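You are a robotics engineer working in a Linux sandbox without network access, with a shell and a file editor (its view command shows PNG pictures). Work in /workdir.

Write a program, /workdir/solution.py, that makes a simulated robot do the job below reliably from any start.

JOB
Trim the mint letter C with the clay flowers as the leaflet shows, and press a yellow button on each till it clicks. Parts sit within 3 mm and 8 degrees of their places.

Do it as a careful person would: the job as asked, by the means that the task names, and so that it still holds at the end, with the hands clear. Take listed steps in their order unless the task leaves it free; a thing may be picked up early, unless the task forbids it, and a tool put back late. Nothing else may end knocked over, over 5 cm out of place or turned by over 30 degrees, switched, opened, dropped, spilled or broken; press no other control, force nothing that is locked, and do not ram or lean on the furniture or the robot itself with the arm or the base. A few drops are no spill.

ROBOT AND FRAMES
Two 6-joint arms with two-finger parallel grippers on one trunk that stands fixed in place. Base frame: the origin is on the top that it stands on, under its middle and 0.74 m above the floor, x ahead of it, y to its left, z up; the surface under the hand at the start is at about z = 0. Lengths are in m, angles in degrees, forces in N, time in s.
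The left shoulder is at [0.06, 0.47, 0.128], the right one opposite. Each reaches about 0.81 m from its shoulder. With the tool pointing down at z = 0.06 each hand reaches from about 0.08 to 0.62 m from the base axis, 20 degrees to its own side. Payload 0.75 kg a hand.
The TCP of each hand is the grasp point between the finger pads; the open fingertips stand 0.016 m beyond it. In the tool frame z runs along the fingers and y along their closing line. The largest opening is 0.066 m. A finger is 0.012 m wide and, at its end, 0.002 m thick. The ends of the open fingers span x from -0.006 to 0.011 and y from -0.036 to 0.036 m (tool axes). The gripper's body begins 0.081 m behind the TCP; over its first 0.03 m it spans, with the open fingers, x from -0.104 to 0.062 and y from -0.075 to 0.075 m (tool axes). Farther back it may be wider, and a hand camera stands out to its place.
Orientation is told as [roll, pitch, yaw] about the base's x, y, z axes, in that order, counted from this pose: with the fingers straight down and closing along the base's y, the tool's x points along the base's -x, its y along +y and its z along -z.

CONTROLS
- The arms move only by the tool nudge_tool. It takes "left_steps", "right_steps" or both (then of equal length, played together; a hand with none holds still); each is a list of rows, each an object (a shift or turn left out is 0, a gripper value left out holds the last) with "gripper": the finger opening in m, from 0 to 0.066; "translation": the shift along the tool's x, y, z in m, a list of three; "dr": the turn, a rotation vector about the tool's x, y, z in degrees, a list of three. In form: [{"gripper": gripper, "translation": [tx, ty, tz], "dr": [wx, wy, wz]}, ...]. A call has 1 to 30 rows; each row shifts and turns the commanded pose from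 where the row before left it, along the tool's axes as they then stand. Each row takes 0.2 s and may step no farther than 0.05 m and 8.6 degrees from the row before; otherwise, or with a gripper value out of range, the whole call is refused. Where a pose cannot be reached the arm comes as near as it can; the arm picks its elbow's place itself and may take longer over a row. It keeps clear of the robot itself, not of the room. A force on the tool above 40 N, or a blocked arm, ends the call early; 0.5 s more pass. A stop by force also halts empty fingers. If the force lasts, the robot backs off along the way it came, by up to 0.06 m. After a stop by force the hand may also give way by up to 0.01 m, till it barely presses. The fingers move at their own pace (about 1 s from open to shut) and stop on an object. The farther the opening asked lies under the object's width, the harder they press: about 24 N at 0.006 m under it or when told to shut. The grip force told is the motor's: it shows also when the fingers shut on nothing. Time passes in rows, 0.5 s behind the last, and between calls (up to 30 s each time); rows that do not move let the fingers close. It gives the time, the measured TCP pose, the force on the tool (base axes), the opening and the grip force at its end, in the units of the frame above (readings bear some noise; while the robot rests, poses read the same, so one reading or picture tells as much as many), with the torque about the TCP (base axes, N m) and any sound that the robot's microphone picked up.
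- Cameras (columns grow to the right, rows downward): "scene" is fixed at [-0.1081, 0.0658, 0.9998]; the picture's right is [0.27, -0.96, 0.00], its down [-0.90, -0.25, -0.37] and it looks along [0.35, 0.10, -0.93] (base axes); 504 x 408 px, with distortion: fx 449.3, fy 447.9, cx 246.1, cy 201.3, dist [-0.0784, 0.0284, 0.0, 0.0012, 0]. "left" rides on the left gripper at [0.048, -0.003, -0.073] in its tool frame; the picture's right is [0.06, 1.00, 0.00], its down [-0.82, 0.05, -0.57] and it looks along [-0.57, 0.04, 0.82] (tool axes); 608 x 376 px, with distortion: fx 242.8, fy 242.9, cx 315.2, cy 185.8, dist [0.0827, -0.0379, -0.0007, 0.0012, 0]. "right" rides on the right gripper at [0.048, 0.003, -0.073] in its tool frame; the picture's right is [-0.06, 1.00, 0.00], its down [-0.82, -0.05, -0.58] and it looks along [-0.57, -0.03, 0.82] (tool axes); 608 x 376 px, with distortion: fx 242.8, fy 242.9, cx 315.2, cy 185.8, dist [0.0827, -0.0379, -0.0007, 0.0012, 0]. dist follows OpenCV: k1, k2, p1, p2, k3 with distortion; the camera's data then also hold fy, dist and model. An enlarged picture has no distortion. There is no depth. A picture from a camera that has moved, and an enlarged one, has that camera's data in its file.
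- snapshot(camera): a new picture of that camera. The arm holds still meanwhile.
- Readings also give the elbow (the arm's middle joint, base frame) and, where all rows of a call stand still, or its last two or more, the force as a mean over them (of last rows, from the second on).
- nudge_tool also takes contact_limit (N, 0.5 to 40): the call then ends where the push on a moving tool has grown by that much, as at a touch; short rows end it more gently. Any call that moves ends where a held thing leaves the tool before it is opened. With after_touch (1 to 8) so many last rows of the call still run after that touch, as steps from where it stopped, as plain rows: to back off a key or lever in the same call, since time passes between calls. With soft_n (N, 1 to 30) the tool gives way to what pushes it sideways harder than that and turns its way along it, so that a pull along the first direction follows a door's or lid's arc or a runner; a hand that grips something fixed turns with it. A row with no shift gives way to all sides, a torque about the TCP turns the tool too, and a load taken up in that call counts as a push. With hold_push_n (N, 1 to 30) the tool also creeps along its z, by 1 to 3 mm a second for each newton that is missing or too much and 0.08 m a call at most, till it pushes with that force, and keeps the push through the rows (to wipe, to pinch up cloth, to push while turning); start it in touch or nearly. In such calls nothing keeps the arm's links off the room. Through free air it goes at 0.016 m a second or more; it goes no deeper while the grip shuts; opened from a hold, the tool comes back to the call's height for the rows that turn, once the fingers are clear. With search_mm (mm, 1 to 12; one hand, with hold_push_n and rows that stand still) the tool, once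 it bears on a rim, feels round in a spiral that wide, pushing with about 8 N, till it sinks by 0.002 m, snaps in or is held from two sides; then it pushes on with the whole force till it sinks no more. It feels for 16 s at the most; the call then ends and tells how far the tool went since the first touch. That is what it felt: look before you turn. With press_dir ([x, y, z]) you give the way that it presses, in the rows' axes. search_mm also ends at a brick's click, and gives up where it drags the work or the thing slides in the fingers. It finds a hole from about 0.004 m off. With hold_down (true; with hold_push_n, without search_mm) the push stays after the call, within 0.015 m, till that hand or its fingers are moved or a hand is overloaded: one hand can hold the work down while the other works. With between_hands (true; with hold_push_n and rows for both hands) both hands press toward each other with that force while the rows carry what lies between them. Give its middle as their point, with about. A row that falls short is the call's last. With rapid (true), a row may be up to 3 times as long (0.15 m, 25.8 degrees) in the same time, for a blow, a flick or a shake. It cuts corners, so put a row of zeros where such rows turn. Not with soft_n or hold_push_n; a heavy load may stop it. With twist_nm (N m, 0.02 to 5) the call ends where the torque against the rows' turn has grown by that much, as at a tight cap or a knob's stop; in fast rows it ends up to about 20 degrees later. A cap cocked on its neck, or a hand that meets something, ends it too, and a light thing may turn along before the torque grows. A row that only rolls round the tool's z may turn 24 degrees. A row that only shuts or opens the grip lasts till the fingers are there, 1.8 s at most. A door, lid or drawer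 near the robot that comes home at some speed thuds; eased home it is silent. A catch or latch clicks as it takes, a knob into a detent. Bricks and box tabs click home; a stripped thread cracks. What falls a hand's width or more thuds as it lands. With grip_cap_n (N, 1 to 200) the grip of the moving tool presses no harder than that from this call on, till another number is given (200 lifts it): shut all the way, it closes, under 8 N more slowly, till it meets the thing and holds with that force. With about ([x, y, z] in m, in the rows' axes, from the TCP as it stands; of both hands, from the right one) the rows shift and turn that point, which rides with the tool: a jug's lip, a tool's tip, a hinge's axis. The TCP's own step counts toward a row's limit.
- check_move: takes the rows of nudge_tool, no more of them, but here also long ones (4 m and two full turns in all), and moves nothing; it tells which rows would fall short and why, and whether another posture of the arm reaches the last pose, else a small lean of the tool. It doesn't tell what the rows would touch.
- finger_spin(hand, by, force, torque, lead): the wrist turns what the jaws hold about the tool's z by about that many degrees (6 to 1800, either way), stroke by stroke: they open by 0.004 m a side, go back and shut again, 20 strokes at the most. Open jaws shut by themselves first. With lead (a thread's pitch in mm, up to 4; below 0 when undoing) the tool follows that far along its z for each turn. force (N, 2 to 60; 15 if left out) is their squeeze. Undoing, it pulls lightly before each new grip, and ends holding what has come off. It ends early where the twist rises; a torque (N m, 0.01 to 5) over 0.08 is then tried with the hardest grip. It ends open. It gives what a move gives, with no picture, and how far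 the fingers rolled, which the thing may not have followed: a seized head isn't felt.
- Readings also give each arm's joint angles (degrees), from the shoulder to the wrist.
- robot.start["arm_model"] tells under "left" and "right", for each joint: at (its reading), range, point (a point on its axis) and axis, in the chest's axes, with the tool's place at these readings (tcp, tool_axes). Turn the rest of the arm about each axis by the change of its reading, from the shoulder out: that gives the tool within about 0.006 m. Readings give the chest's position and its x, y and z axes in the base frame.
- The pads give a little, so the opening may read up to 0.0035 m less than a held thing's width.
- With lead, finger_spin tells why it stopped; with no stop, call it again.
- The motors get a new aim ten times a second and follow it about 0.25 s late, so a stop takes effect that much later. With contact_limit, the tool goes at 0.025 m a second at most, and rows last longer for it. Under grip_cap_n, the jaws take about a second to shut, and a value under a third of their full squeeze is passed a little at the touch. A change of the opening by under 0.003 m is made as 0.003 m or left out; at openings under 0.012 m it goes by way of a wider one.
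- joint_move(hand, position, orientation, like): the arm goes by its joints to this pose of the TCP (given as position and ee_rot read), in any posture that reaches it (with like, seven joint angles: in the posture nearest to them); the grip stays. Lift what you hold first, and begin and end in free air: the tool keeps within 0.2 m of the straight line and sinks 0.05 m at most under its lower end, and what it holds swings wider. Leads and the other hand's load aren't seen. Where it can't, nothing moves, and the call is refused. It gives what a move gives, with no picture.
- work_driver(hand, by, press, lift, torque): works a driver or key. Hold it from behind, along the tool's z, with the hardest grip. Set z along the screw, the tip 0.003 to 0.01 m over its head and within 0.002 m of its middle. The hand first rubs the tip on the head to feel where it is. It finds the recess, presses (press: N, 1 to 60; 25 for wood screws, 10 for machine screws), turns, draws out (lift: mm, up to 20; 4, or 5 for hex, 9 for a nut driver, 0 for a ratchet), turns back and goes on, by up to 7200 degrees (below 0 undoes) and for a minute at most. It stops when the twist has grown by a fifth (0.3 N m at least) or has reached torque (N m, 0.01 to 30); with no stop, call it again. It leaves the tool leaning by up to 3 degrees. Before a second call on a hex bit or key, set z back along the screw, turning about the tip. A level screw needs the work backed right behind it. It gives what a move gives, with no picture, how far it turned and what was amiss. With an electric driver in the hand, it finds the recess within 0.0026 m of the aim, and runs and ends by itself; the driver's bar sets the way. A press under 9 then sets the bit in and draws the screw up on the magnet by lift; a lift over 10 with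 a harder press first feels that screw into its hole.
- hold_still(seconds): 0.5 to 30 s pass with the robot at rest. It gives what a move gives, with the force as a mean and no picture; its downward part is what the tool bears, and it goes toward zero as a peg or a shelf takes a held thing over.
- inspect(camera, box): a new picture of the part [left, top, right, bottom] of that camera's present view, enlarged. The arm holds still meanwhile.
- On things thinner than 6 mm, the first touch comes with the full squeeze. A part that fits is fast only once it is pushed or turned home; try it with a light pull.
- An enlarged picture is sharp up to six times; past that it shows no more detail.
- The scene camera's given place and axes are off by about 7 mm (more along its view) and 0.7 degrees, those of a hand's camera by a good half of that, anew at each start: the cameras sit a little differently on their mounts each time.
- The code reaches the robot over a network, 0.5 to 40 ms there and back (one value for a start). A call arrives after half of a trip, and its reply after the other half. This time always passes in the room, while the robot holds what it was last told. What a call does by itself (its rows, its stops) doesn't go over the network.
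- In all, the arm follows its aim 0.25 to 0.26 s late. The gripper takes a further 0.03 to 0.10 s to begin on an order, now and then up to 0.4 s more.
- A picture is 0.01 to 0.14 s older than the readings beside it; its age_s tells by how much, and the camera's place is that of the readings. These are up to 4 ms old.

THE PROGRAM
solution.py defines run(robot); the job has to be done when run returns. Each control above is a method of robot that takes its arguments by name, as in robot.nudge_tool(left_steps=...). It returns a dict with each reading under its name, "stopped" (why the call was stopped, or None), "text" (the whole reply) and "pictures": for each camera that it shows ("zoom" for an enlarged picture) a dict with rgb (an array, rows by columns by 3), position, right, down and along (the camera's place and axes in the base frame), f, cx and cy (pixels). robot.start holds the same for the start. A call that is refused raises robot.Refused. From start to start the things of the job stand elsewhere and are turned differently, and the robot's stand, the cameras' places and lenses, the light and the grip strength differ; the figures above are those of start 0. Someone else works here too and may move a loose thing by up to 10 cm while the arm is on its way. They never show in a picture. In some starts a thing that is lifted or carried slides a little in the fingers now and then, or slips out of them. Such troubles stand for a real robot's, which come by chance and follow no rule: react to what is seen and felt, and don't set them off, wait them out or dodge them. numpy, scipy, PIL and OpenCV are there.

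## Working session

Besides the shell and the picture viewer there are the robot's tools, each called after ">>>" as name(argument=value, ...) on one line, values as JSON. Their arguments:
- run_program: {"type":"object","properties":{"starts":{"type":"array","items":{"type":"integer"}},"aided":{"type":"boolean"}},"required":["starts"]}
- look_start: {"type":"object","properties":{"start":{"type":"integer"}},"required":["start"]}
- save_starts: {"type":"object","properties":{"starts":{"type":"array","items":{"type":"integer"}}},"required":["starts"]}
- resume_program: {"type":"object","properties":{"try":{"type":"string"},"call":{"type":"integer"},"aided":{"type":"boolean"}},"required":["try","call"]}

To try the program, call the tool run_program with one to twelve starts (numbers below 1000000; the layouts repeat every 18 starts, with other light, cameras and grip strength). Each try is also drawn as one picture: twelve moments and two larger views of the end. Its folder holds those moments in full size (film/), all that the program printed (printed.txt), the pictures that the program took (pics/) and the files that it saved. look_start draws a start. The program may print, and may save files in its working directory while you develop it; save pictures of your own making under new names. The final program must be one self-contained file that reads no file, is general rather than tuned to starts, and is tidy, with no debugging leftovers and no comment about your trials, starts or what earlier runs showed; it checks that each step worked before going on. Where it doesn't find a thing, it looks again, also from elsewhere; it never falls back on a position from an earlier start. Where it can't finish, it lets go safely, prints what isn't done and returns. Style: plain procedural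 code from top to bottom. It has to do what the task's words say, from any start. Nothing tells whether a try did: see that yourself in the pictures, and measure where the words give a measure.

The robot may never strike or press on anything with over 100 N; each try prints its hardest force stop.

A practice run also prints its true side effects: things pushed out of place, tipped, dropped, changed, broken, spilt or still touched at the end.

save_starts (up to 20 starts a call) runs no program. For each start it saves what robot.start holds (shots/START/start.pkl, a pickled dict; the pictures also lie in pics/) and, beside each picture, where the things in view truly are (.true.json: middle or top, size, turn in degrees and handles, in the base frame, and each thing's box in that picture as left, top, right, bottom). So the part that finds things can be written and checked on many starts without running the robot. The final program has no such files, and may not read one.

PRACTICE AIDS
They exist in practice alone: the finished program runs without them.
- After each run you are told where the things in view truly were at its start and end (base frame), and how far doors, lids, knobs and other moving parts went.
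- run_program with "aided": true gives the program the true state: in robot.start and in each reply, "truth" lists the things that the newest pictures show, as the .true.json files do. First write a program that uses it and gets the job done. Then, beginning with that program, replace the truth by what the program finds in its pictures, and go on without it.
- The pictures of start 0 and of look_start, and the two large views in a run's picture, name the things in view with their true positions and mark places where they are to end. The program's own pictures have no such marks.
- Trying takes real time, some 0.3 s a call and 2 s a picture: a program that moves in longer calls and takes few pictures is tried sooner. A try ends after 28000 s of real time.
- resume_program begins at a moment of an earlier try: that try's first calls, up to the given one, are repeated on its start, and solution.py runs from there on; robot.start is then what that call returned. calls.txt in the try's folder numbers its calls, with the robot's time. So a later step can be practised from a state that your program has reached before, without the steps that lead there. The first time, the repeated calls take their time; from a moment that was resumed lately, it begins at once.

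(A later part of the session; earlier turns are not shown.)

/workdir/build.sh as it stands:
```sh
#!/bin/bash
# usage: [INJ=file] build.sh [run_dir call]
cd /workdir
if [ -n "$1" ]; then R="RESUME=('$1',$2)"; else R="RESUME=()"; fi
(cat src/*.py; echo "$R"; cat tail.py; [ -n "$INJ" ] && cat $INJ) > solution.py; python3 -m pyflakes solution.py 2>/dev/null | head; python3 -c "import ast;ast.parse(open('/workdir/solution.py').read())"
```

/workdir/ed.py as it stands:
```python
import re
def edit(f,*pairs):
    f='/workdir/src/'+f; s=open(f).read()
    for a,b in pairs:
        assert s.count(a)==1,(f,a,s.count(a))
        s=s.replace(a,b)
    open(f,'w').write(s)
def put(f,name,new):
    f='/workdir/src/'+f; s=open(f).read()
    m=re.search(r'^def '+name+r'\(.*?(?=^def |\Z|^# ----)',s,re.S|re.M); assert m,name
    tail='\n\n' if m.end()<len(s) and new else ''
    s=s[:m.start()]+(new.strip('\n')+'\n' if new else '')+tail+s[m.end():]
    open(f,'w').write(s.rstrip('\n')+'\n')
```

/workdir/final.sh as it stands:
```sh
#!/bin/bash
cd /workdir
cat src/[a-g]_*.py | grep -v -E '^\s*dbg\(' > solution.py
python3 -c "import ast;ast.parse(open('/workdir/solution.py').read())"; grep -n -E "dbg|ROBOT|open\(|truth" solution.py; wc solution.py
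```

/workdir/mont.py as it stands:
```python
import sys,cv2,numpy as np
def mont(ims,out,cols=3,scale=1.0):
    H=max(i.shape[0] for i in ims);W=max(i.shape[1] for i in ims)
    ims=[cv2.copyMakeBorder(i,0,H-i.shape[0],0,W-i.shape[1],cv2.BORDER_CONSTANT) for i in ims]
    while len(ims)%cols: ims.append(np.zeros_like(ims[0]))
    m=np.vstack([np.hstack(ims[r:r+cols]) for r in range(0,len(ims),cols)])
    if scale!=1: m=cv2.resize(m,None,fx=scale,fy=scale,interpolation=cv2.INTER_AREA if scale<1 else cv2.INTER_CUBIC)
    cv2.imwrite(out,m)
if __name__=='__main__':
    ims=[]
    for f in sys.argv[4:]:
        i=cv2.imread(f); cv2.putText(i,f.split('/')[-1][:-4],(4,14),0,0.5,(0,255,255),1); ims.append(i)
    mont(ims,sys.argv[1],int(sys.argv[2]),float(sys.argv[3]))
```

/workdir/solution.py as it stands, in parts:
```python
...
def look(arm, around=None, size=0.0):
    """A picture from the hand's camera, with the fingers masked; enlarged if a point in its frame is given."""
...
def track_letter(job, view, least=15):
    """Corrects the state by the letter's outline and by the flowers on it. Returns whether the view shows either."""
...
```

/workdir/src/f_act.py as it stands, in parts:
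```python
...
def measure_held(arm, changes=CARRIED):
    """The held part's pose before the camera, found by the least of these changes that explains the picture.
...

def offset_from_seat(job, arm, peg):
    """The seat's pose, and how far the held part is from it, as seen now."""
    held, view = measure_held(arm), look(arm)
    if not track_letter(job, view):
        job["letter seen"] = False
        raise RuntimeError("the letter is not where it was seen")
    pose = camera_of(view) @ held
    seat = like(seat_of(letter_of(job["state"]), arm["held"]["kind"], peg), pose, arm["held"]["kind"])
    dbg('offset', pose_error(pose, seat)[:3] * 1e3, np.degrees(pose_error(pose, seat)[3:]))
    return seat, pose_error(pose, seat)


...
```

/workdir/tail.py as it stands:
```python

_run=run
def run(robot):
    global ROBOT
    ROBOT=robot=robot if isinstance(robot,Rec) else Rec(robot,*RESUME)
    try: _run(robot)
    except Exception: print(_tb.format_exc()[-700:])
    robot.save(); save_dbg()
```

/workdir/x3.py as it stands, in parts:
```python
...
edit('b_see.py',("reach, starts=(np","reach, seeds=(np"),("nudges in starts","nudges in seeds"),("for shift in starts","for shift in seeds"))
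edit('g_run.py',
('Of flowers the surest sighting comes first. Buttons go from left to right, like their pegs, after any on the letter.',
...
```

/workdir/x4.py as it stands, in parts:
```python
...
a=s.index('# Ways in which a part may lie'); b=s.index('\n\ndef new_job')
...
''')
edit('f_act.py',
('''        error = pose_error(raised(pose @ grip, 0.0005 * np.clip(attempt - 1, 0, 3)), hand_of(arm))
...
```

View /workdir/runs/025_start49/film.png

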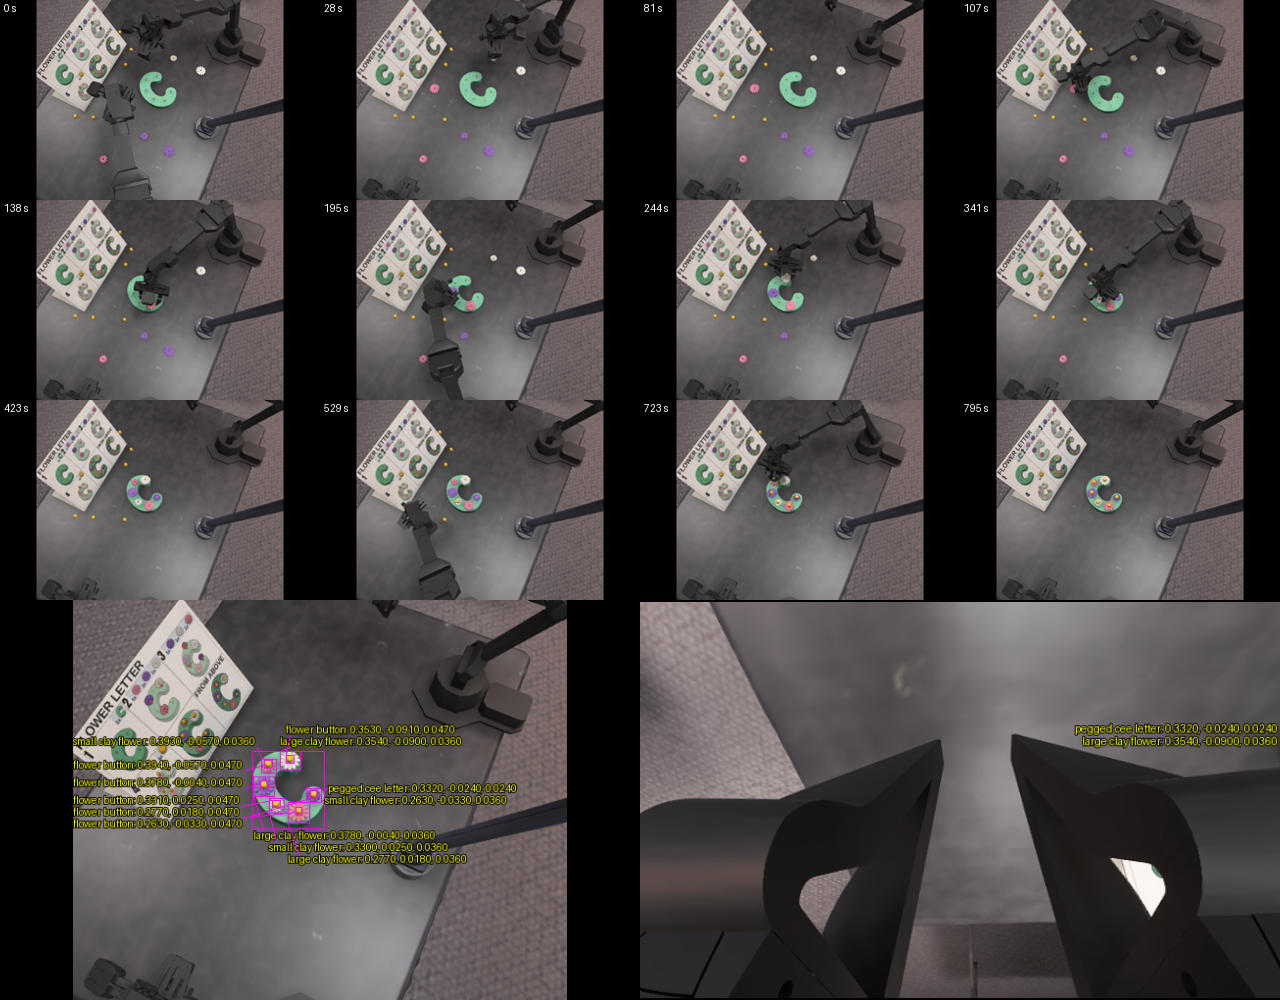

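```bash
cd /workdir && ./final.sh && cp solution.py solution_final_v1.py && sed -n '/^# ---- Handling the parts/,/^def hand_for/p;/^# ---- The job/,$p' solution.py | grep -v '^$' | sed -n '28,62p;84,240p'
```

```text
 1469  8733 69224 solution.py
    seen = (look_round(job, arm, place, 0.05, kind, colour)
            or parts_like(look_closely(job, arm, place, kind, colour), kind, colour))
    return min((other for other in seen if norm((other["place"] - place)[:2]) < 0.03), default=None,
               key=lambda other: norm(other["place"] - place))
def pick_up(job, arm, part, grip):
    """Grips a loose part and lifts it. Later tries aim a little higher, in case a fingertip drags on the table."""
    kind, colour, pose = part["kind"], part["colour"], part["lie"]
    if not part["askew"]:
        pose = best_turn(job, arm, kind, measure_part(job, arm, part, pose), grip, False)[1]
    room = low_gap(job, apply(pose @ grip, hand_points(WIDTH[kind])), part["place"]) - 0.003
    travel(job, arm, raised(pose @ grip, 0.02), WIDTH[kind] + np.clip(2 * room, 0.005, 0.012))
    pose = measure_part(job, arm, part, pose)
    go(arm, raised(pose @ grip, 0.005), pace=0.01)
    for attempt in range(9):
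        pose = measure_part(job, arm, part, pose)
        error, higher = pose_error(pose @ grip, hand_of(arm))[:3], UP * 0.0005 * np.clip(attempt - 1, 0, 3)
        if norm((error - np.clip(error, -higher, 0)) / [0.0013, 0.0013, 0.0008]) < 1 + 0.15 * attempt:
            break
        steer(arm, error + higher, free=attempt < 2 or error[2] > 0)
    else:
        raise RuntimeError(f"the fingers could not be brought round the {name_of(kind, colour)}")
    set_grip(arm, WIDTH[kind] - 0.008)
    if not arm["gripping"]:
        raise RuntimeError(f"the fingers missed the {name_of(kind, colour)}")
    arm["held"] = {"kind": kind, "colour": colour, "pose": inv(hand_of(arm) @ arm["mount"]) @ pose, "mishaps": 0}
    arm["clicked"] = False
    measure_held(arm, JUST_GRIPPED)
    go(arm, raised(hand_of(arm), 0.02), pace=0.01)
def measure_held(arm, changes=CARRIED):
    """The held part's pose before the camera, found by the least of these changes that explains the picture.
    The pose on record is replaced only by a large change, so that the fits' small errors don't add up.
    """
    part = arm["held"]
    view = look(arm, apply(part["pose"], 0.005 * UP), 0.03 + 0.8 * WIDTH[part["kind"]])
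    for lengths, degrees in changes:
    if not parts_like(job["loose"], kind, colour) and not any(search_part(job, kind, colour) for _ in range(2)):
        raise LookupError(f"no {name_of(kind, colour)} was found")
    part = min(parts_like(job["loose"], kind, colour), key=order_of)
    forget(job, part)
    arm, lean, spot = plan_carry(job, part, seat_of(letter_of(job["state"]), kind, peg))
    job["tried"].append((arm["hand"], lean))
    part, grip = hover_over(job, arm, part, lean), grip_of(kind, lean)
    if part is None:
        return
    forget(job, part)
    if part["askew"]:
        job["tried"].pop()
        arm, lean, grip = plan_righting(job, part)
        job["tried"].append((arm["hand"], lean))
        spot = free_spot(job)
    pick_up(job, arm, part, grip)
    if spot is not None:
        set_down(job, arm, spot)
        job["tried"].pop()
def check_step(job, step):
    """Whether a part sits right, looked at from up to three sides."""
    peg, kind, _ = step
    seat = seat_of(letter_of(job["state"]), kind, peg)
    arm = nearest_arm(job, seat[:3, 3])
    for lean in np.radians([0, 16, -16]):
        grip = grip_of("button", lean)
        cost, pose = best_turn(job, arm, "button", raised(seat, 0.05), grip, True)
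        if cost < 100:
            travel(job, arm, pose @ grip, OPEN)
            if sits_right(job, arm, step):
                return True
    return False
def put_on(job, arm, step):
    """Puts the held part on its peg and checks it. A flower that sits wrong counts as loose; a button is fast."""
    peg, kind, colour = step
    if kind == "button":
        press_button(job, arm, peg)
    else:
        thread_flower(job, arm, peg)
    job["placed"].add(step)
    if not (sits_right(job, arm, step) or check_step(job, step)):
        if kind != "button":
            job["placed"].remove(step)
        raise RuntimeError(f"the {name_of(kind, colour)} doesn't sit right")
def recover(job):
    """Gets the working hand clear after a mishap, and looks for the letter or a dropped part if need be."""
    arm = job["working"]
    part = arm["held"]
    if part or arm["gripping"]:
        set_grip(arm, WIDTH[part["kind"]] - 0.008 if part else arm["opening"] + 0.006)
    if not arm["gripping"]:
        arm["held"] = None
    job["last place"] = hand_of(arm)[:3, 3]
    go(arm, raised(hand_of(arm), max(0.01, TRAVEL_HEIGHT + 0.01 - hand_of(arm)[2, 3])), pace=0.01)
    job["doubt"][:16, :16] += np.diag(np.tile(0.15 * FAULT_DOUBT, 2) ** 2)
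    loosen_letter(job, 0.002, 1)
    if not job["letter seen"]:
        search_letter(job, arm)
    if arm["held"]:
        part["mishaps"] += 1
        if part["mishaps"] > 1:
            set_down(job, arm, free_spot(job))
    elif part:
        search_part(job, part["kind"], part["colour"], views=6)
def do_steps(job):
    """Works through the steps in their order. The bare flowers are checked before the buttons, and after a mishap."""
    letter = letter_of(job["state"])
    steps = DESIGN + sorted(BUTTONS, key=lambda step: -apply(letter, PEGS[step[0]])[1])
    job["last place"] = letter[:3, 3]
    mishaps, upset, checked = 0, False, False
    for _ in range(10 * len(steps)):
        step = next((step for step in steps if step not in job["placed"]), None)
        if step is None or mishaps > MOST_MISHAPS:
            return
        try:
            if upset:
                recover(job)
                upset = checked = False
            elif job["working"] and job["working"]["held"]:
                put_on(job, job["working"], step)
                job["tried"] = []
            elif step in BUTTONS and not checked:
                job["placed"] -= {flower for flower in DESIGN
                                  if BUTTONS[flower[0]] not in job["placed"] and not check_step(job, flower)}
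                checked = job["placed"] >= set(DESIGN)
            else:
                fetch(job, step)
        except (RuntimeError, job["robot"].Refused) as mishap:
            print("Mishap:", mishap)
            mishaps, upset = mishaps + 1, job["working"] is not None
def withdraw(job):
    """Lays down what is still held and takes the hand clear."""
    for _ in range(3):
        try:
            if job["working"] and job["working"]["held"]:
                set_down(job, job["working"], free_spot(job))
            if job["working"]:
                park(job, job["working"])
        except (RuntimeError, job["robot"].Refused) as mishap:
            print("Mishap:", mishap)
def run(robot):
    job = new_job(robot)
    try:
        survey(job)
        do_steps(job)
    except Exception as trouble:
        print("Stopped:", trouble)
    withdraw(job)
    for peg, kind, colour in DESIGN + BUTTONS:
        if (peg, kind, colour) not in job["placed"]:
            print(f"Not done: the {name_of(kind, colour)} on peg {peg + 1} from the letter's upper end.")
```

```bash
cd /workdir && cat > x6.py <<'EOF'
from ed import *
edit('f_act.py',
('''    held, view = measure_held(arm), look(arm)
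    if not track_letter(job, view):
        job["letter seen"] = False
        raise RuntimeError("the letter is not where it was seen")
    pose''','''    held, view = measure_held(arm), look(arm)
    confirm_letter(job, view)
    pose'''),
('''def offset_from_seat(''','''def confirm_letter(job, view):
    if not track_letter(job, view):
        job["letter seen"] = False
        raise RuntimeError("the letter is not where it was seen")


def offset_from_seat('''))
edit('g_run.py',
('''                return True
    return False
''','''                return True
    confirm_letter(job, look(arm))
    return False
'''))
EOF
python3 x6.py && ./final.sh && awk 'length>120' solution.py; cp solution.py solution_final_v2.py; python3 -c "
import solution; print(solution.run)"; rm -rf __pycache__
```

```text
 1474  8740 69322 solution.py
<function run at 0x7f50acaa4fe0>
```

>>> run_program(starts=[900,901,902,903,904,905,906,907,908,909,910,911])

```text
start 900: the program ran to its end; ended at 825 s after 724 calls; force stops 0; side effects: none; picture: runs/026_start900/film.png
truly, at the start (base frame, m): pegged cee letter middle [0.35, 0.059, 0.024], turned -90.0 degrees; large clay flower middle [0.285, -0.233, 0.005], turned 111.0 degrees; small clay flower middle [0.429, 0.267, 0.005], turned 32.0 degrees; large clay flower middle [0.182, 0.059, 0.005], turned -80.0 degrees; small clay flower middle [0.313, -0.133, 0.005], turned 3.0 degrees; large clay flower middle [0.079, -0.195, 0.005], turned -42.0 degrees; small clay flower middle [0.197, 0.373, 0.005], turned 74.0 degrees; flower button middle [0.294, -0.059, 0.007], turned 125.0 degrees; flower button middle [0.434, 0.391, 0.007], turned 96.0 degrees; flower button middle [0.486, 0.036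, 0.007], turned -67.0 degrees; flower button middle [0.408, -0.086, 0.007], turned 137.0 degrees; flower button middle [0.511, -0.199, 0.007], turned -127.0 degrees; flower button middle [0.341, 0.161, 0.007], turned -3.0 degrees; leaflet middle [0.619, 0.056, 0.133], turned -92.0 degrees
truly, at the end (base frame, m): pegged cee letter middle [0.347, 0.059, 0.024], turned -90.0 degrees; large clay flower middle [0.401, 0.014, 0.036], turned 2.0 degrees; small clay flower middle [0.417, 0.064, 0.036], turned 151.0 degrees; large clay flower middle [0.375, 0.1, 0.036], turned 0.0 degrees; small clay flower middle [0.32, 0.1, 0.036], turned 29.0 degrees; large clay flower middle [0.279, 0.065, 0.036], turned 149.0 degrees; small clay flower middle [0.294, 0.014, 0.036], turned -91.0 degrees; flower button middle [0.278, 0.065, 0.047], turned 34.0 degrees; flower button middle [0.375, 0.1, 0.047], turned 140.0 degrees; flower button middle [0.417, 0.065, 0.047], turned -146.0 degrees; flower button middle [0.401, 0.014, 0.047], turned 142.0 degrees; flower button middle [0.294, 0.015, 0.047], turned -153.0 degrees; flower button middle [0.32, 0.1, 0.047], turned 75.0 degrees
Mishap: the part did not go onto its peg
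Mishap: the small pink flower was lost from sight

start 901: the program ran to its end; ended at 739 s after 605 calls; force stops 0; side effects: none; picture: runs/026_start901/film.png
truly, at the start (base frame, m): pegged cee letter middle [0.24, -0.087, 0.024], turned -97.0 degrees; large clay flower middle [-0.029, -0.291, 0.005], turned -152.0 degrees; small clay flower middle [0.275, 0.137, 0.005], turned -168.0 degrees; large clay flower middle [0.132, 0.288, 0.005], turned -94.0 degrees; small clay flower middle [0.096, -0.205, 0.005], turned -68.0 degrees; large clay flower middle [0.106, 0.053, 0.005], turned -170.0 degrees; small clay flower middle [0.245, 0.243, 0.005], turned -132.0 degrees; flower button middle [0.209, 0.028, 0.007], turned -98.0 degrees; flower button middle [0.095, -0.128, 0.007], turned 84.0 degrees; flower button middle [0.2, 0.081, 0.007], turned -41.0 degrees; flower button middle [0.051, -0.074, 0.007], turned 60.0 degrees; flower button middle [0.058, -0.275, 0.007], turned 83.0 degrees; leaflet middle [0.506, -0.064, 0.133], turned -90.0 degrees
truly, at the end (base frame, m): pegged cee letter middle [0.241, -0.088, 0.024], turned -98.0 degrees; large clay flower middle [0.289, -0.14, 0.036], turned 52.0 degrees; small clay flower middle [0.311, -0.092, 0.036], turned -156.0 degrees; large clay flower middle [0.274, -0.052, 0.036], turned 53.0 degrees; small clay flower middle [0.219, -0.045, 0.036], turned -7.0 degrees; large clay flower middle [0.173, -0.074, 0.036], turned -128.0 degrees; small clay flower middle [0.183, -0.125, 0.036], turned -159.0 degrees; flower button middle [0.173, -0.074, 0.047], turned 142.0 degrees; flower button middle [0.274, -0.052, 0.047], turned 68.0 degrees; flower button middle [0.182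, -0.126, 0.047], turned -111.0 degrees; flower button middle [0.219, -0.044, 0.047], turned 26.0 degrees; flower button middle [0.311, -0.092, 0.047], turned -50.0 degrees; flower button middle [0.288, -0.14, 0.047], turned -65.0 degrees

start 902: the program ran to its end; ended at 726 s after 588 calls; force stops 0; side effects: none; picture: runs/026_start902/film.png
truly, at the start (base frame, m): pegged cee letter middle [0.264, -0.025, 0.024], turned -91.0 degrees; large clay flower middle [0.184, -0.303, 0.005], turned -112.0 degrees; small clay flower middle [0.223, 0.093, 0.005], turned -73.0 degrees; large clay flower middle [0.111, 0.048, 0.005], turned 39.0 degrees; small clay flower middle [0.416, -0.201, 0.005], turned -55.0 degrees; large clay flower middle [0.17, -0.214, 0.005], turned -8.0 degrees; small clay flower middle [0.079, -0.071, 0.005], turned -152.0 degrees; flower button middle [0.122, 0.25, 0.007], turned 162.0 degrees; flower button middle [0.276, 0.208, 0.007], turned 61.0 degrees; flower button middle [0.17, 0.152, 0.007], turned -110.0 degrees; flower button middle [0.108, -0.019, 0.007], turned -50.0 degrees; flower button middle [0.102, -0.274, 0.007], turned 154.0 degrees; flower button middle [0.111, -0.19, 0.007], turned -39.0 degrees; leaflet middle [0.559, 0.024, 0.133], turned -89.0 degrees
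truly, at the end (base frame, m): pegged cee letter middle [0.262, -0.026, 0.024], turned -93.0 degrees; large clay flower middle [0.313, -0.073, 0.036], turned 176.0 degrees; small clay flower middle [0.331, -0.024, 0.036], turned -61.0 degrees; large clay flower middle [0.292, 0.013, 0.036], turned 57.0 degrees; small clay flower middle [0.237, 0.016, 0.036], turned 28.0 degrees; large clay flower middle [0.194, -0.018, 0.036], turned 28.0 degrees; small clay flower middle [0.207, -0.069, 0.036], turned 117.0 degrees; flower button middle [0.236, 0.016, 0.047], turned 8.0 degrees; flower button middle [0.292, 0.013, 0.047], turned 166.0 degrees; flower button middle [0.193, -0.017, 0.047], turned 119.0 degrees; flower button middle [0.331, -0.024, 0.047], turned -109.0 degrees; flower button middle [0.313, -0.074, 0.047], turned 29.0 degrees; flower button middle [0.206, -0.069, 0.047], turned 93.0 degrees

start 903: the program ran to its end; ended at 704 s after 589 calls; force stops 0; side effects: none; picture: runs/026_start903/film.png
truly, at the start (base frame, m): pegged cee letter middle [0.311, -0.026, 0.024], turned -91.0 degrees; large clay flower middle [0.471, -0.159, 0.005], turned -23.0 degrees; small clay flower middle [0.121, -0.002, 0.005], turned 21.0 degrees; large clay flower middle [0.195, 0.101, 0.005], turned -4.0 degrees; small clay flower middle [0.437, -0.259, 0.005], turned -59.0 degrees; large clay flower middle [0.194, -0.304, 0.005], turned -134.0 degrees; small clay flower middle [0.347, 0.252, 0.005], turned -17.0 degrees; flower button middle [0.28, 0.083, 0.007], turned -96.0 degrees; flower button middle [0.402, 0.191, 0.007], turned -177.0 degrees; flower button middle [0.256, -0.139, 0.007], turned 71.0 degrees; flower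 button middle [0.203, -0.161, 0.007], turned -170.0 degrees; flower button middle [0.324, -0.305, 0.007], turned -98.0 degrees; flower button middle [0.291, -0.241, 0.007], turned -137.0 degrees; leaflet middle [0.613, 0.134, 0.133], turned -90.0 degrees
truly, at the end (base frame, m): pegged cee letter middle [0.307, -0.027, 0.024], turned -91.0 degrees; large clay flower middle [0.36, -0.073, 0.036], turned 0.0 degrees; small clay flower middle [0.377, -0.024, 0.036], turned -31.0 degrees; large clay flower middle [0.336, 0.013, 0.036], turned -2.0 degrees; small clay flower middle [0.28, 0.013, 0.036], turned -1.0 degrees; large clay flower middle [0.238, -0.02, 0.036], turned -1.0 degrees; small clay flower middle [0.253, -0.072, 0.036], turned -63.0 degrees; flower button middle [0.336, 0.013, 0.047], turned -84.0 degrees; flower button middle [0.28, 0.014, 0.047], turned 90.0 degrees; flower button middle [0.238, -0.021, 0.047], turned -32.0 degrees; flower button middle [0.377, -0.023, 0.047], turned 162.0 degrees; flower button middle [0.36, -0.073, 0.047], turned 155.0 degrees; flower button middle [0.253, -0.071, 0.047], turned 32.0 degrees

start 904: the program ran to its end; ended at 724 s after 595 calls; force stops 0; side effects: none; picture: runs/026_start904/film.png
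truly, at the start (base frame, m): pegged cee letter middle [0.316, -0.067, 0.024], turned -160.0 degrees; large clay flower middle [0.338, -0.352, 0.005], turned -86.0 degrees; small clay flower middle [0.376, 0.235, 0.005], turned 52.0 degrees; large clay flower middle [0.245, 0.203, 0.005], turned 122.0 degrees; small clay flower middle [0.309, -0.231, 0.005], turned -87.0 degrees; large clay flower middle [0.214, -0.339, 0.005], turned -111.0 degrees; small clay flower middle [0.175, 0.007, 0.005], turned -50.0 degrees; flower button middle [0.432, 0.247, 0.007], turned -20.0 degrees; flower button middle [0.146, 0.056, 0.007], turned -11.0 degrees; flower button middle [0.353, 0.089, 0.007], turned 41.0 degrees; flower button middle [0.217, 0.087, 0.007], turned 84.0 degrees; flower button middle [0.163, -0.213, 0.007], turned 77.0 degrees; flower button middle [0.29, -0.278, 0.007], turned -117.0 degrees; leaflet middle [0.583, -0.102, 0.133], turned -85.0 degrees
truly, at the end (base frame, m): pegged cee letter middle [0.314, -0.068, 0.024], turned -161.0 degrees; large clay flower middle [0.289, -0.134, 0.036], turned 169.0 degrees; small clay flower middle [0.342, -0.132, 0.036], turned -42.0 degrees; large clay flower middle [0.362, -0.082, 0.036], turned 109.0 degrees; small clay flower middle [0.344, -0.029, 0.036], turned -72.0 degrees; large clay flower middle [0.297, -0.001, 0.036], turned -134.0 degrees; small clay flower middle [0.255, -0.032, 0.036], turned 169.0 degrees; flower button middle [0.297, -0.001, 0.047], turned 28.0 degrees; flower button middle [0.362, -0.082, 0.047], turned -28.0 degrees; flower button middle [0.344, -0.029, 0.047], turned 65.0 degrees; flower button middle [0.254, -0.032, 0.047], turned -156.0 degrees; flower button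 middle [0.342, -0.132, 0.047], turned -123.0 degrees; flower button middle [0.289, -0.134, 0.047], turned 110.0 degrees

start 905: the program ran to its end; ended at 758 s after 620 calls; force stops 0; side effects: none; picture: runs/026_start905/film.png
truly, at the start (base frame, m): pegged cee letter middle [0.249, -0.045, 0.024], turned -80.0 degrees; large clay flower middle [0.316, -0.39, 0.005], turned 72.0 degrees; small clay flower middle [0.084, -0.173, 0.005], turned 50.0 degrees; large clay flower middle [0.318, 0.142, 0.005], turned 71.0 degrees; small clay flower middle [0.192, -0.275, 0.005], turned 0.0 degrees; large clay flower middle [0.424, -0.411, 0.005], turned 3.0 degrees; small clay flower middle [0.196, 0.104, 0.005], turned -40.0 degrees; flower button middle [0.252, 0.092, 0.007], turned -35.0 degrees; flower button middle [0.41, 0.11, 0.007], turned -7.0 degrees; flower button middle [0.327, 0.211, 0.007], turned 63.0 degrees; flower button middle [0.187, -0.208, 0.007], turned 56.0 degrees; flower button middle [0.391, -0.093, 0.007], turned 64.0 degrees; flower button middle [0.094, -0.308, 0.007], turned -41.0 degrees; leaflet middle [0.588, 0.021, 0.133], turned -86.0 degrees
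truly, at the end (base frame, m): pegged cee letter middle [0.247, -0.046, 0.024], turned -80.0 degrees; large clay flower middle [0.307, -0.081, 0.036], turned 10.0 degrees; small clay flower middle [0.315, -0.028, 0.036], turned -21.0 degrees; large clay flower middle [0.267, -0.001, 0.036], turned 101.0 degrees; small clay flower middle [0.213, -0.01, 0.036], turned 40.0 degrees; large clay flower middle [0.178, -0.052, 0.036], turned 160.0 degrees; small clay flower middle [0.202, -0.099, 0.036], turned -81.0 degrees; flower button middle [0.314, -0.028, 0.047], turned 21.0 degrees; flower button middle [0.267, -0.001, 0.047], turned -99.0 degrees; flower button middle [0.212, -0.01, 0.047], turned -7.0 degrees; flower button middle [0.307, -0.081, 0.047], turned -36.0 degrees; flower button middle [0.178, -0.052, 0.047], turned 64.0 degrees; flower button middle [0.202, -0.099, 0.047], turned 114.0 degrees
Mishap: the letter is not where it was seen
Mishap: the yellow button was lost from sight

start 906: the program ran to its end; ended at 701 s after 565 calls; force stops 0; side effects: none; picture: runs/026_start906/film.png
truly, at the start (base frame, m): pegged cee letter middle [0.364, -0.01, 0.024], turned -90.0 degrees; large clay flower middle [0.471, -0.359, 0.005], turned 106.0 degrees; small clay flower middle [0.216, -0.066, 0.005], turned -173.0 degrees; large clay flower middle [0.351, 0.129, 0.005], turned 170.0 degrees; small clay flower middle [0.284, -0.223, 0.005], turned 21.0 degrees; large clay flower middle [0.172, -0.305, 0.005], turned 1.0 degrees; small clay flower middle [0.456, 0.137, 0.005], turned -172.0 degrees; flower button middle [0.394, 0.238, 0.007], turned 177.0 degrees; flower button middle [0.163, 0.164, 0.007], turned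 62.0 degrees; flower button middle [0.507, 0.027, 0.007], turned 149.0 degrees; flower button middle [0.197, 0.064, 0.007], turned 85.0 degrees; flower button middle [0.415, -0.205, 0.007], turned 125.0 degrees; flower button middle [0.345, -0.176, 0.007], turned 11.0 degrees; leaflet middle [0.641, -0.066, 0.133], turned -88.0 degrees
truly, at the end (base frame, m): pegged cee letter middle [0.359, -0.008, 0.024], turned -90.0 degrees; large clay flower middle [0.412, -0.054, 0.036], turned 61.0 degrees; small clay flower middle [0.428, -0.003, 0.036], turned -179.0 degrees; large clay flower middle [0.386, 0.032, 0.036], turned -120.0 degrees; small clay flower middle [0.331, 0.032, 0.036], turned 61.0 degrees; large clay flower middle [0.29, -0.003, 0.036], turned 151.0 degrees; small clay flower middle [0.306, -0.053, 0.036], turned 149.0 degrees; flower button middle [0.331, 0.032, 0.047], turned -16.0 degrees; flower button middle [0.387, 0.033, 0.047], turned -135.0 degrees; flower button middle [0.428, -0.003, 0.047], turned 166.0 degrees; flower button middle [0.29, -0.003, 0.047], turned -171.0 degrees; flower button middle [0.413, -0.053, 0.047], turned 96.0 degrees; flower button middle [0.306, -0.054, 0.047], turned 172.0 degrees

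start 907: the program ran to its end; ended at 5290 s after 2672 calls; force stops 0; side effects: none; picture: runs/026_start907/film.png
truly, at the start (base frame, m): pegged cee letter middle [0.3, -0.041, 0.024], turned -90.0 degrees; large clay flower middle [0.27, -0.197, 0.005], turned -173.0 degrees; small clay flower middle [0.403, -0.202, 0.005], turned -114.0 degrees; large clay flower middle [0.389, 0.291, 0.005], turned -162.0 degrees; small clay flower middle [0.277, -0.341, 0.005], turned -129.0 degrees; large clay flower middle [0.118, -0.138, 0.005], turned 135.0 degrees; small clay flower middle [0.229, 0.082, 0.005], turned 43.0 degrees; flower button middle [0.459, -0.03, 0.007], turned -147.0 degrees; flower button middle [0.106, 0.19, 0.007], turned -120.0 degrees; flower button middle [0.257, 0.136, 0.007], turned 75.0 degrees; flower button middle [0.097, 0.043, 0.007], turned 40.0 degrees; flower button middle [0.302, -0.43, 0.007], turned -31.0 degrees; flower button middle [0.323, -0.27, 0.007], turned -127.0 degrees; leaflet middle [0.589, -0.118, 0.133], turned -91.0 degrees
truly, at the end (base frame, m): pegged cee letter middle [0.296, -0.042, 0.024], turned -90.0 degrees; large clay flower middle [0.35, -0.088, 0.036], turned -59.0 degrees; small clay flower middle [0.365, -0.037, 0.036], turned -60.0 degrees; large clay flower middle [0.324, -0.002, 0.036], turned -60.0 degrees; small clay flower middle [0.268, -0.002, 0.036], turned -59.0 degrees; large clay flower middle [0.227, -0.037, 0.036], turned -60.0 degrees; small clay flower middle [0.243, -0.088, 0.036], turned 180.0 degrees; flower button middle [0.459, -0.03, 0.007], turned -147.0 degrees; flower button middle [0.268, -0.002, 0.047], turned 106.0 degrees; flower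 button middle [0.324, -0.002, 0.047], turned 160.0 degrees; flower button middle [0.227, -0.037, 0.047], turned 134.0 degrees; flower button middle [0.243, -0.088, 0.047], turned 177.0 degrees; flower button middle [0.365, -0.037, 0.047], turned -116.0 degrees
Mishap: the large pink flower was lost from sight
Mishap: the large pink flower was lost from sight
Mishap: the large pink flower was lost from sight
Mishap: the large pink flower was lost from sight
Mishap: the large white flower was lost from sight
Mishap: the large white flower was lost from sight
Mishap: the large white flower was lost from sight
Mishap: the small purple flower was lost from sight
Not done: the yellow button on peg 1 from the letter's upper end.

start 908: the program ran to its end; ended at 859 s after 683 calls; force stops 0; side effects: none; picture: runs/026_start908/film.png
truly, at the start (base frame, m): pegged cee letter middle [0.341, -0.069, 0.024], turned -102.0 degrees; large clay flower middle [0.435, -0.25, 0.005], turned 53.0 degrees; small clay flower middle [0.276, 0.151, 0.005], turned 27.0 degrees; large clay flower middle [0.346, 0.298, 0.005], turned -46.0 degrees; small clay flower middle [0.173, -0.162, 0.005], turned -27.0 degrees; large clay flower middle [0.112, -0.052, 0.005], turned -38.0 degrees; small clay flower middle [0.469, 0.147, 0.005], turned -163.0 degrees; flower button middle [0.15, 0.14, 0.007], turned 4.0 degrees; flower button middle [0.347, 0.049, 0.007], turned -112.0 degrees; flower button middle [0.427, 0.221, 0.007], turned -31.0 degrees; flower button middle [0.392, 0.148, 0.007], turned 65.0 degrees; flower button middle [0.089, -0.231, 0.007], turned -165.0 degrees; flower button middle [0.316, -0.228, 0.007], turned 66.0 degrees; leaflet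 middle [0.63, 0.061, 0.133], turned -84.0 degrees
truly, at the end (base frame, m): pegged cee letter middle [0.337, -0.069, 0.024], turned -103.0 degrees; large clay flower middle [0.38, -0.125, 0.036], turned -43.0 degrees; small clay flower middle [0.406, -0.08, 0.036], turned 107.0 degrees; large clay flower middle [0.374, -0.036, 0.036], turned -13.0 degrees; small clay flower middle [0.319, -0.024, 0.036], turned -13.0 degrees; large clay flower middle [0.271, -0.049, 0.036], turned 167.0 degrees; small clay flower middle [0.276, -0.102, 0.036], turned 136.0 degrees; flower button middle [0.271, -0.049, 0.047], turned -146.0 degrees; flower button middle [0.406, -0.079, 0.047], turned 147.0 degrees; flower button middle [0.319, -0.024, 0.047], turned -169.0 degrees; flower button middle [0.374, -0.036, 0.047], turned -41.0 degrees; flower button middle [0.38, -0.125, 0.047], turned 47.0 degrees; flower button middle [0.275, -0.102, 0.047], turned -131.0 degrees
Mishap: the small pink flower was lost from sight
Mishap: the part did not go onto its peg

start 909: the program ran to its end; ended at 770 s after 598 calls; force stops 0; side effects: none; picture: runs/026_start909/film.png
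truly, at the start (base frame, m): pegged cee letter middle [0.285, -0.106, 0.024], turned -75.0 degrees; large clay flower middle [0.286, -0.329, 0.005], turned 70.0 degrees; small clay flower middle [0.372, 0.126, 0.005], turned -124.0 degrees; large clay flower middle [0.098, 0.131, 0.005], turned 142.0 degrees; small clay flower middle [0.087, -0.104, 0.005], turned 178.0 degrees; large clay flower middle [0.079, -0.217, 0.005], turned 104.0 degrees; small clay flower middle [0.11, 0.309, 0.005], turned 101.0 degrees; flower button middle [0.21, 0.021, 0.007], turned -90.0 degrees; flower button middle [0.202, 0.156, 0.007], turned -134.0 degrees; flower button middle [0.165, -0.236, 0.007], turned 97.0 degrees; flower button middle [-0.032, -0.214, 0.007], turned 111.0 degrees; flower button middle [0.12, -0.352, 0.007], turned -4.0 degrees; flower button middle [0.381, 0.017, 0.007], turned 50.0 degrees; leaflet middle [0.534, 0.004, 0.133], turned -93.0 degrees
truly, at the end (base frame, m): pegged cee letter middle [0.282, -0.108, 0.024], turned -73.0 degrees; large clay flower middle [0.346, -0.134, 0.036], turned 48.0 degrees; small clay flower middle [0.347, -0.082, 0.036], turned 168.0 degrees; large clay flower middle [0.297, -0.061, 0.036], turned -103.0 degrees; small clay flower middle [0.244, -0.077, 0.036], turned 17.0 degrees; large clay flower middle [0.214, -0.122, 0.036], turned -163.0 degrees; small clay flower middle [0.245, -0.166, 0.036], turned 47.0 degrees; flower button middle [0.244, -0.077, 0.047], turned 125.0 degrees; flower button middle [0.297, -0.061, 0.047], turned 29.0 degrees; flower button middle [0.347, -0.135, 0.047], turned 16.0 degrees; flower button middle [0.214, -0.123, 0.047], turned -138.0 degrees; flower button middle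 [0.244, -0.167, 0.047], turned 140.0 degrees; flower button middle [0.347, -0.082, 0.047], turned -4.0 degrees
Mishap: the small pink flower was lost from sight

start 910: the program ran to its end; ended at 691 s after 563 calls; force stops 0; side effects: none; picture: runs/026_start910/film.png
truly, at the start (base frame, m): pegged cee letter middle [0.28, -0.009, 0.024], turned 120.0 degrees; large clay flower middle [0.283, -0.391, 0.005], turned 92.0 degrees; small clay flower middle [0.152, 0.173, 0.005], turned 41.0 degrees; large clay flower middle [0.373, 0.183, 0.005], turned 18.0 degrees; small clay flower middle [0.49, -0.263, 0.005], turned 126.0 degrees; large clay flower middle [0.137, -0.226, 0.005], turned -147.0 degrees; small clay flower middle [0.245, 0.199, 0.005], turned 105.0 degrees; flower button middle [0.228, 0.137, 0.007], turned 21.0 degrees; flower button middle [0.305, 0.167, 0.007], turned 119.0 degrees; flower button middle [0.064, -0.276, 0.007], turned -46.0 degrees; flower button middle [0.074, -0.061, 0.007], turned -21.0 degrees; flower button middle [0.069, -0.215, 0.007], turned -165.0 degrees; leaflet middle [0.552, 0.022, 0.133], turned -93.0 degrees
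truly, at the end (base frame, m): pegged cee letter middle [0.279, -0.01, 0.024], turned 121.0 degrees; large clay flower middle [0.211, 0.001, 0.036], turned -89.0 degrees; small clay flower middle [0.222, -0.05, 0.036], turned 0.0 degrees; large clay flower middle [0.276, -0.059, 0.036], turned -29.0 degrees; small clay flower middle [0.324, -0.031, 0.036], turned 151.0 degrees; large clay flower middle [0.341, 0.02, 0.036], turned -119.0 degrees; small clay flower middle [0.303, 0.055, 0.036], turned -119.0 degrees; flower button middle [0.341, 0.021, 0.047], turned 82.0 degrees; flower button middle [0.302, 0.056, 0.047], turned -117.0 degrees; flower button middle [0.21, 0.001, 0.047], turned -144.0 degrees; flower button middle [0.276, -0.059, 0.047], turned 133.0 degrees; flower button middle [0.324, -0.031, 0.047], turned -52.0 degrees; flower button middle [0.222, -0.05, 0.047], turned -47.0 degrees

start 911: the program ran to its end; ended at 777 s after 635 calls; force stops 0; side effects: none; picture: runs/026_start911/film.png
truly, at the start (base frame, m): pegged cee letter middle [0.365, -0.171, 0.024], turned 5.0 degrees; large clay flower middle [0.247, -0.349, 0.005], turned 87.0 degrees; small clay flower middle [0.322, 0.042, 0.005], turned -87.0 degrees; large clay flower middle [0.335, -0.025, 0.005], turned -88.0 degrees; small clay flower middle [0.331, -0.338, 0.005], turned 95.0 degrees; large clay flower middle [0.419, -0.422, 0.005], turned 22.0 degrees; small clay flower middle [0.321, 0.138, 0.005], turned 150.0 degrees; flower button middle [0.208, 0.059, 0.007], turned -68.0 degrees; flower button middle [0.25, -0.149, 0.007], turned 161.0 degrees; flower button middle [0.367, 0.268, 0.007], turned -179.0 degrees; flower button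 middle [0.217, -0.29, 0.007], turned 74.0 degrees; flower button middle [0.187, -0.076, 0.007], turned -8.0 degrees; flower button middle [0.402, -0.03, 0.007], turned -179.0 degrees; leaflet middle [0.571, -0.043, 0.133], turned -90.0 degrees
truly, at the end (base frame, m): pegged cee letter middle [0.365, -0.171, 0.024], turned 5.0 degrees; large clay flower middle [0.405, -0.113, 0.036], turned -175.0 degrees; small clay flower middle [0.354, -0.102, 0.036], turned -24.0 degrees; large clay flower middle [0.322, -0.147, 0.036], turned 125.0 degrees; small clay flower middle [0.327, -0.203, 0.036], turned -114.0 degrees; large clay flower middle [0.366, -0.24, 0.036], turned -85.0 degrees; small clay flower middle [0.414, -0.22, 0.036], turned 65.0 degrees; flower button middle [0.353, -0.102, 0.047], turned -51.0 degrees; flower button middle [0.414, -0.22, 0.047], turned 71.0 degrees; flower button middle [0.405, -0.114, 0.047], turned -114.0 degrees; flower button middle [0.365, -0.24, 0.047], turned -65.0 degrees; flower button middle [0.327, -0.202, 0.047], turned 125.0 degrees; flower button middle [0.322, -0.147, 0.047], turned 80.0 degrees
```

```bash
cd /workdir && ls runs/026_start907/pics | grep -c png; python3 - <<'EOF'
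import glob,os,cv2
from mont import mont
f=sorted(glob.glob('runs/026_start907/pics/*.png'),key=lambda f:(int(os.path.basename(f).split('_')[0]),f))
ims=[]
for k in [3,8,14,16,18,19,20,21,22,23,24,25,26,27,28,29]:
    i=cv2.imread(f[k]); cv2.putText(i,os.path.basename(f[k]),(4,20),0,0.7,(0,255,255),2); ims.append(i)
mont(ims,'v/a.png',4,0.6)
EOF
./build.sh
```

```text
1307
```

View /workdir/v/a.png

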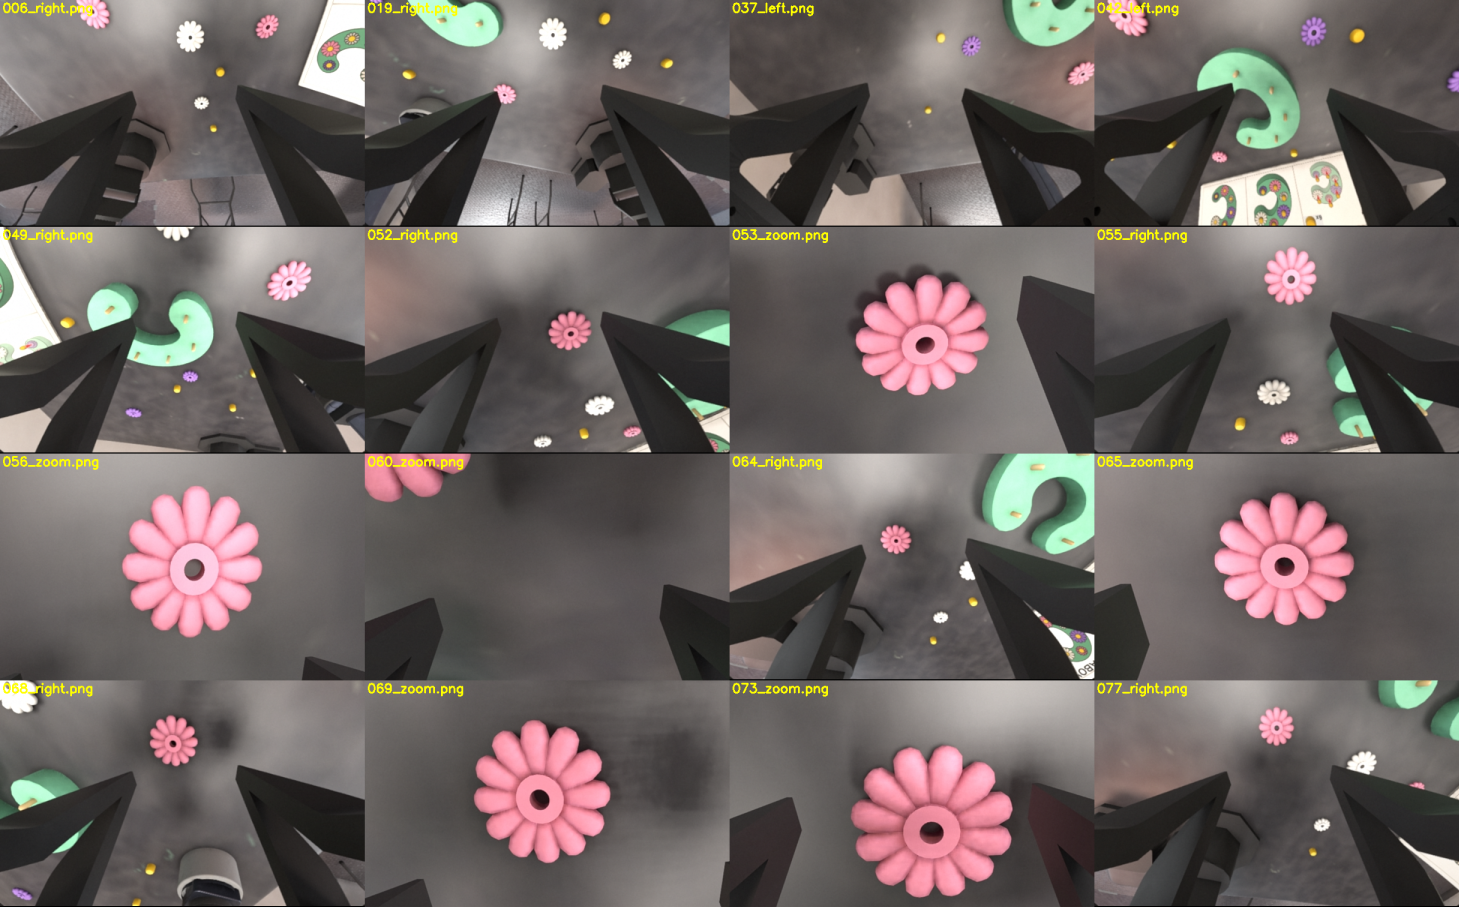

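>>> run_program(starts=[907], aided=true)

```text
start 907: the program ran to its end; ended at 694 s after 560 calls; force stops 0; side effects: none; picture: runs/027_start907/film.png
truly, at the start (base frame, m): pegged cee letter middle [0.3, -0.041, 0.024], turned -90.0 degrees; large clay flower middle [0.27, -0.197, 0.005], turned -173.0 degrees; small clay flower middle [0.403, -0.202, 0.005], turned -114.0 degrees; large clay flower middle [0.389, 0.291, 0.005], turned -162.0 degrees; small clay flower middle [0.277, -0.341, 0.005], turned -129.0 degrees; large clay flower middle [0.118, -0.138, 0.005], turned 135.0 degrees; small clay flower middle [0.229, 0.082, 0.005], turned 43.0 degrees; flower button middle [0.459, -0.03, 0.007], turned -147.0 degrees; flower button middle [0.106, 0.19, 0.007], turned -120.0 degrees; flower button middle [0.257, 0.136, 0.007], turned 75.0 degrees; flower button middle [0.097, 0.043, 0.007], turned 40.0 degrees; flower button middle [0.302, -0.43, 0.007], turned -31.0 degrees; flower button middle [0.323, -0.27, 0.007], turned -127.0 degrees; leaflet middle [0.589, -0.118, 0.133], turned -91.0 degrees
truly, at the end (base frame, m): pegged cee letter middle [0.297, -0.04, 0.024], turned -92.0 degrees; large clay flower middle [0.35, -0.086, 0.036], turned 58.0 degrees; small clay flower middle [0.366, -0.037, 0.036], turned -92.0 degrees; large clay flower middle [0.327, -0.001, 0.036], turned -62.0 degrees; small clay flower middle [0.271, 0.001, 0.036], turned -62.0 degrees; large clay flower middle [0.228, -0.033, 0.036], turned -121.0 degrees; small clay flower middle [0.243, -0.083, 0.036], turned 148.0 degrees; flower button middle [0.367, -0.037, 0.047], turned 164.0 degrees; flower button middle [0.271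, 0.001, 0.047], turned 62.0 degrees; flower button middle [0.326, -0.001, 0.047], turned 160.0 degrees; flower button middle [0.228, -0.033, 0.047], turned 169.0 degrees; flower button middle [0.349, -0.087, 0.047], turned -105.0 degrees; flower button middle [0.242, -0.084, 0.047], turned 53.0 degrees
```

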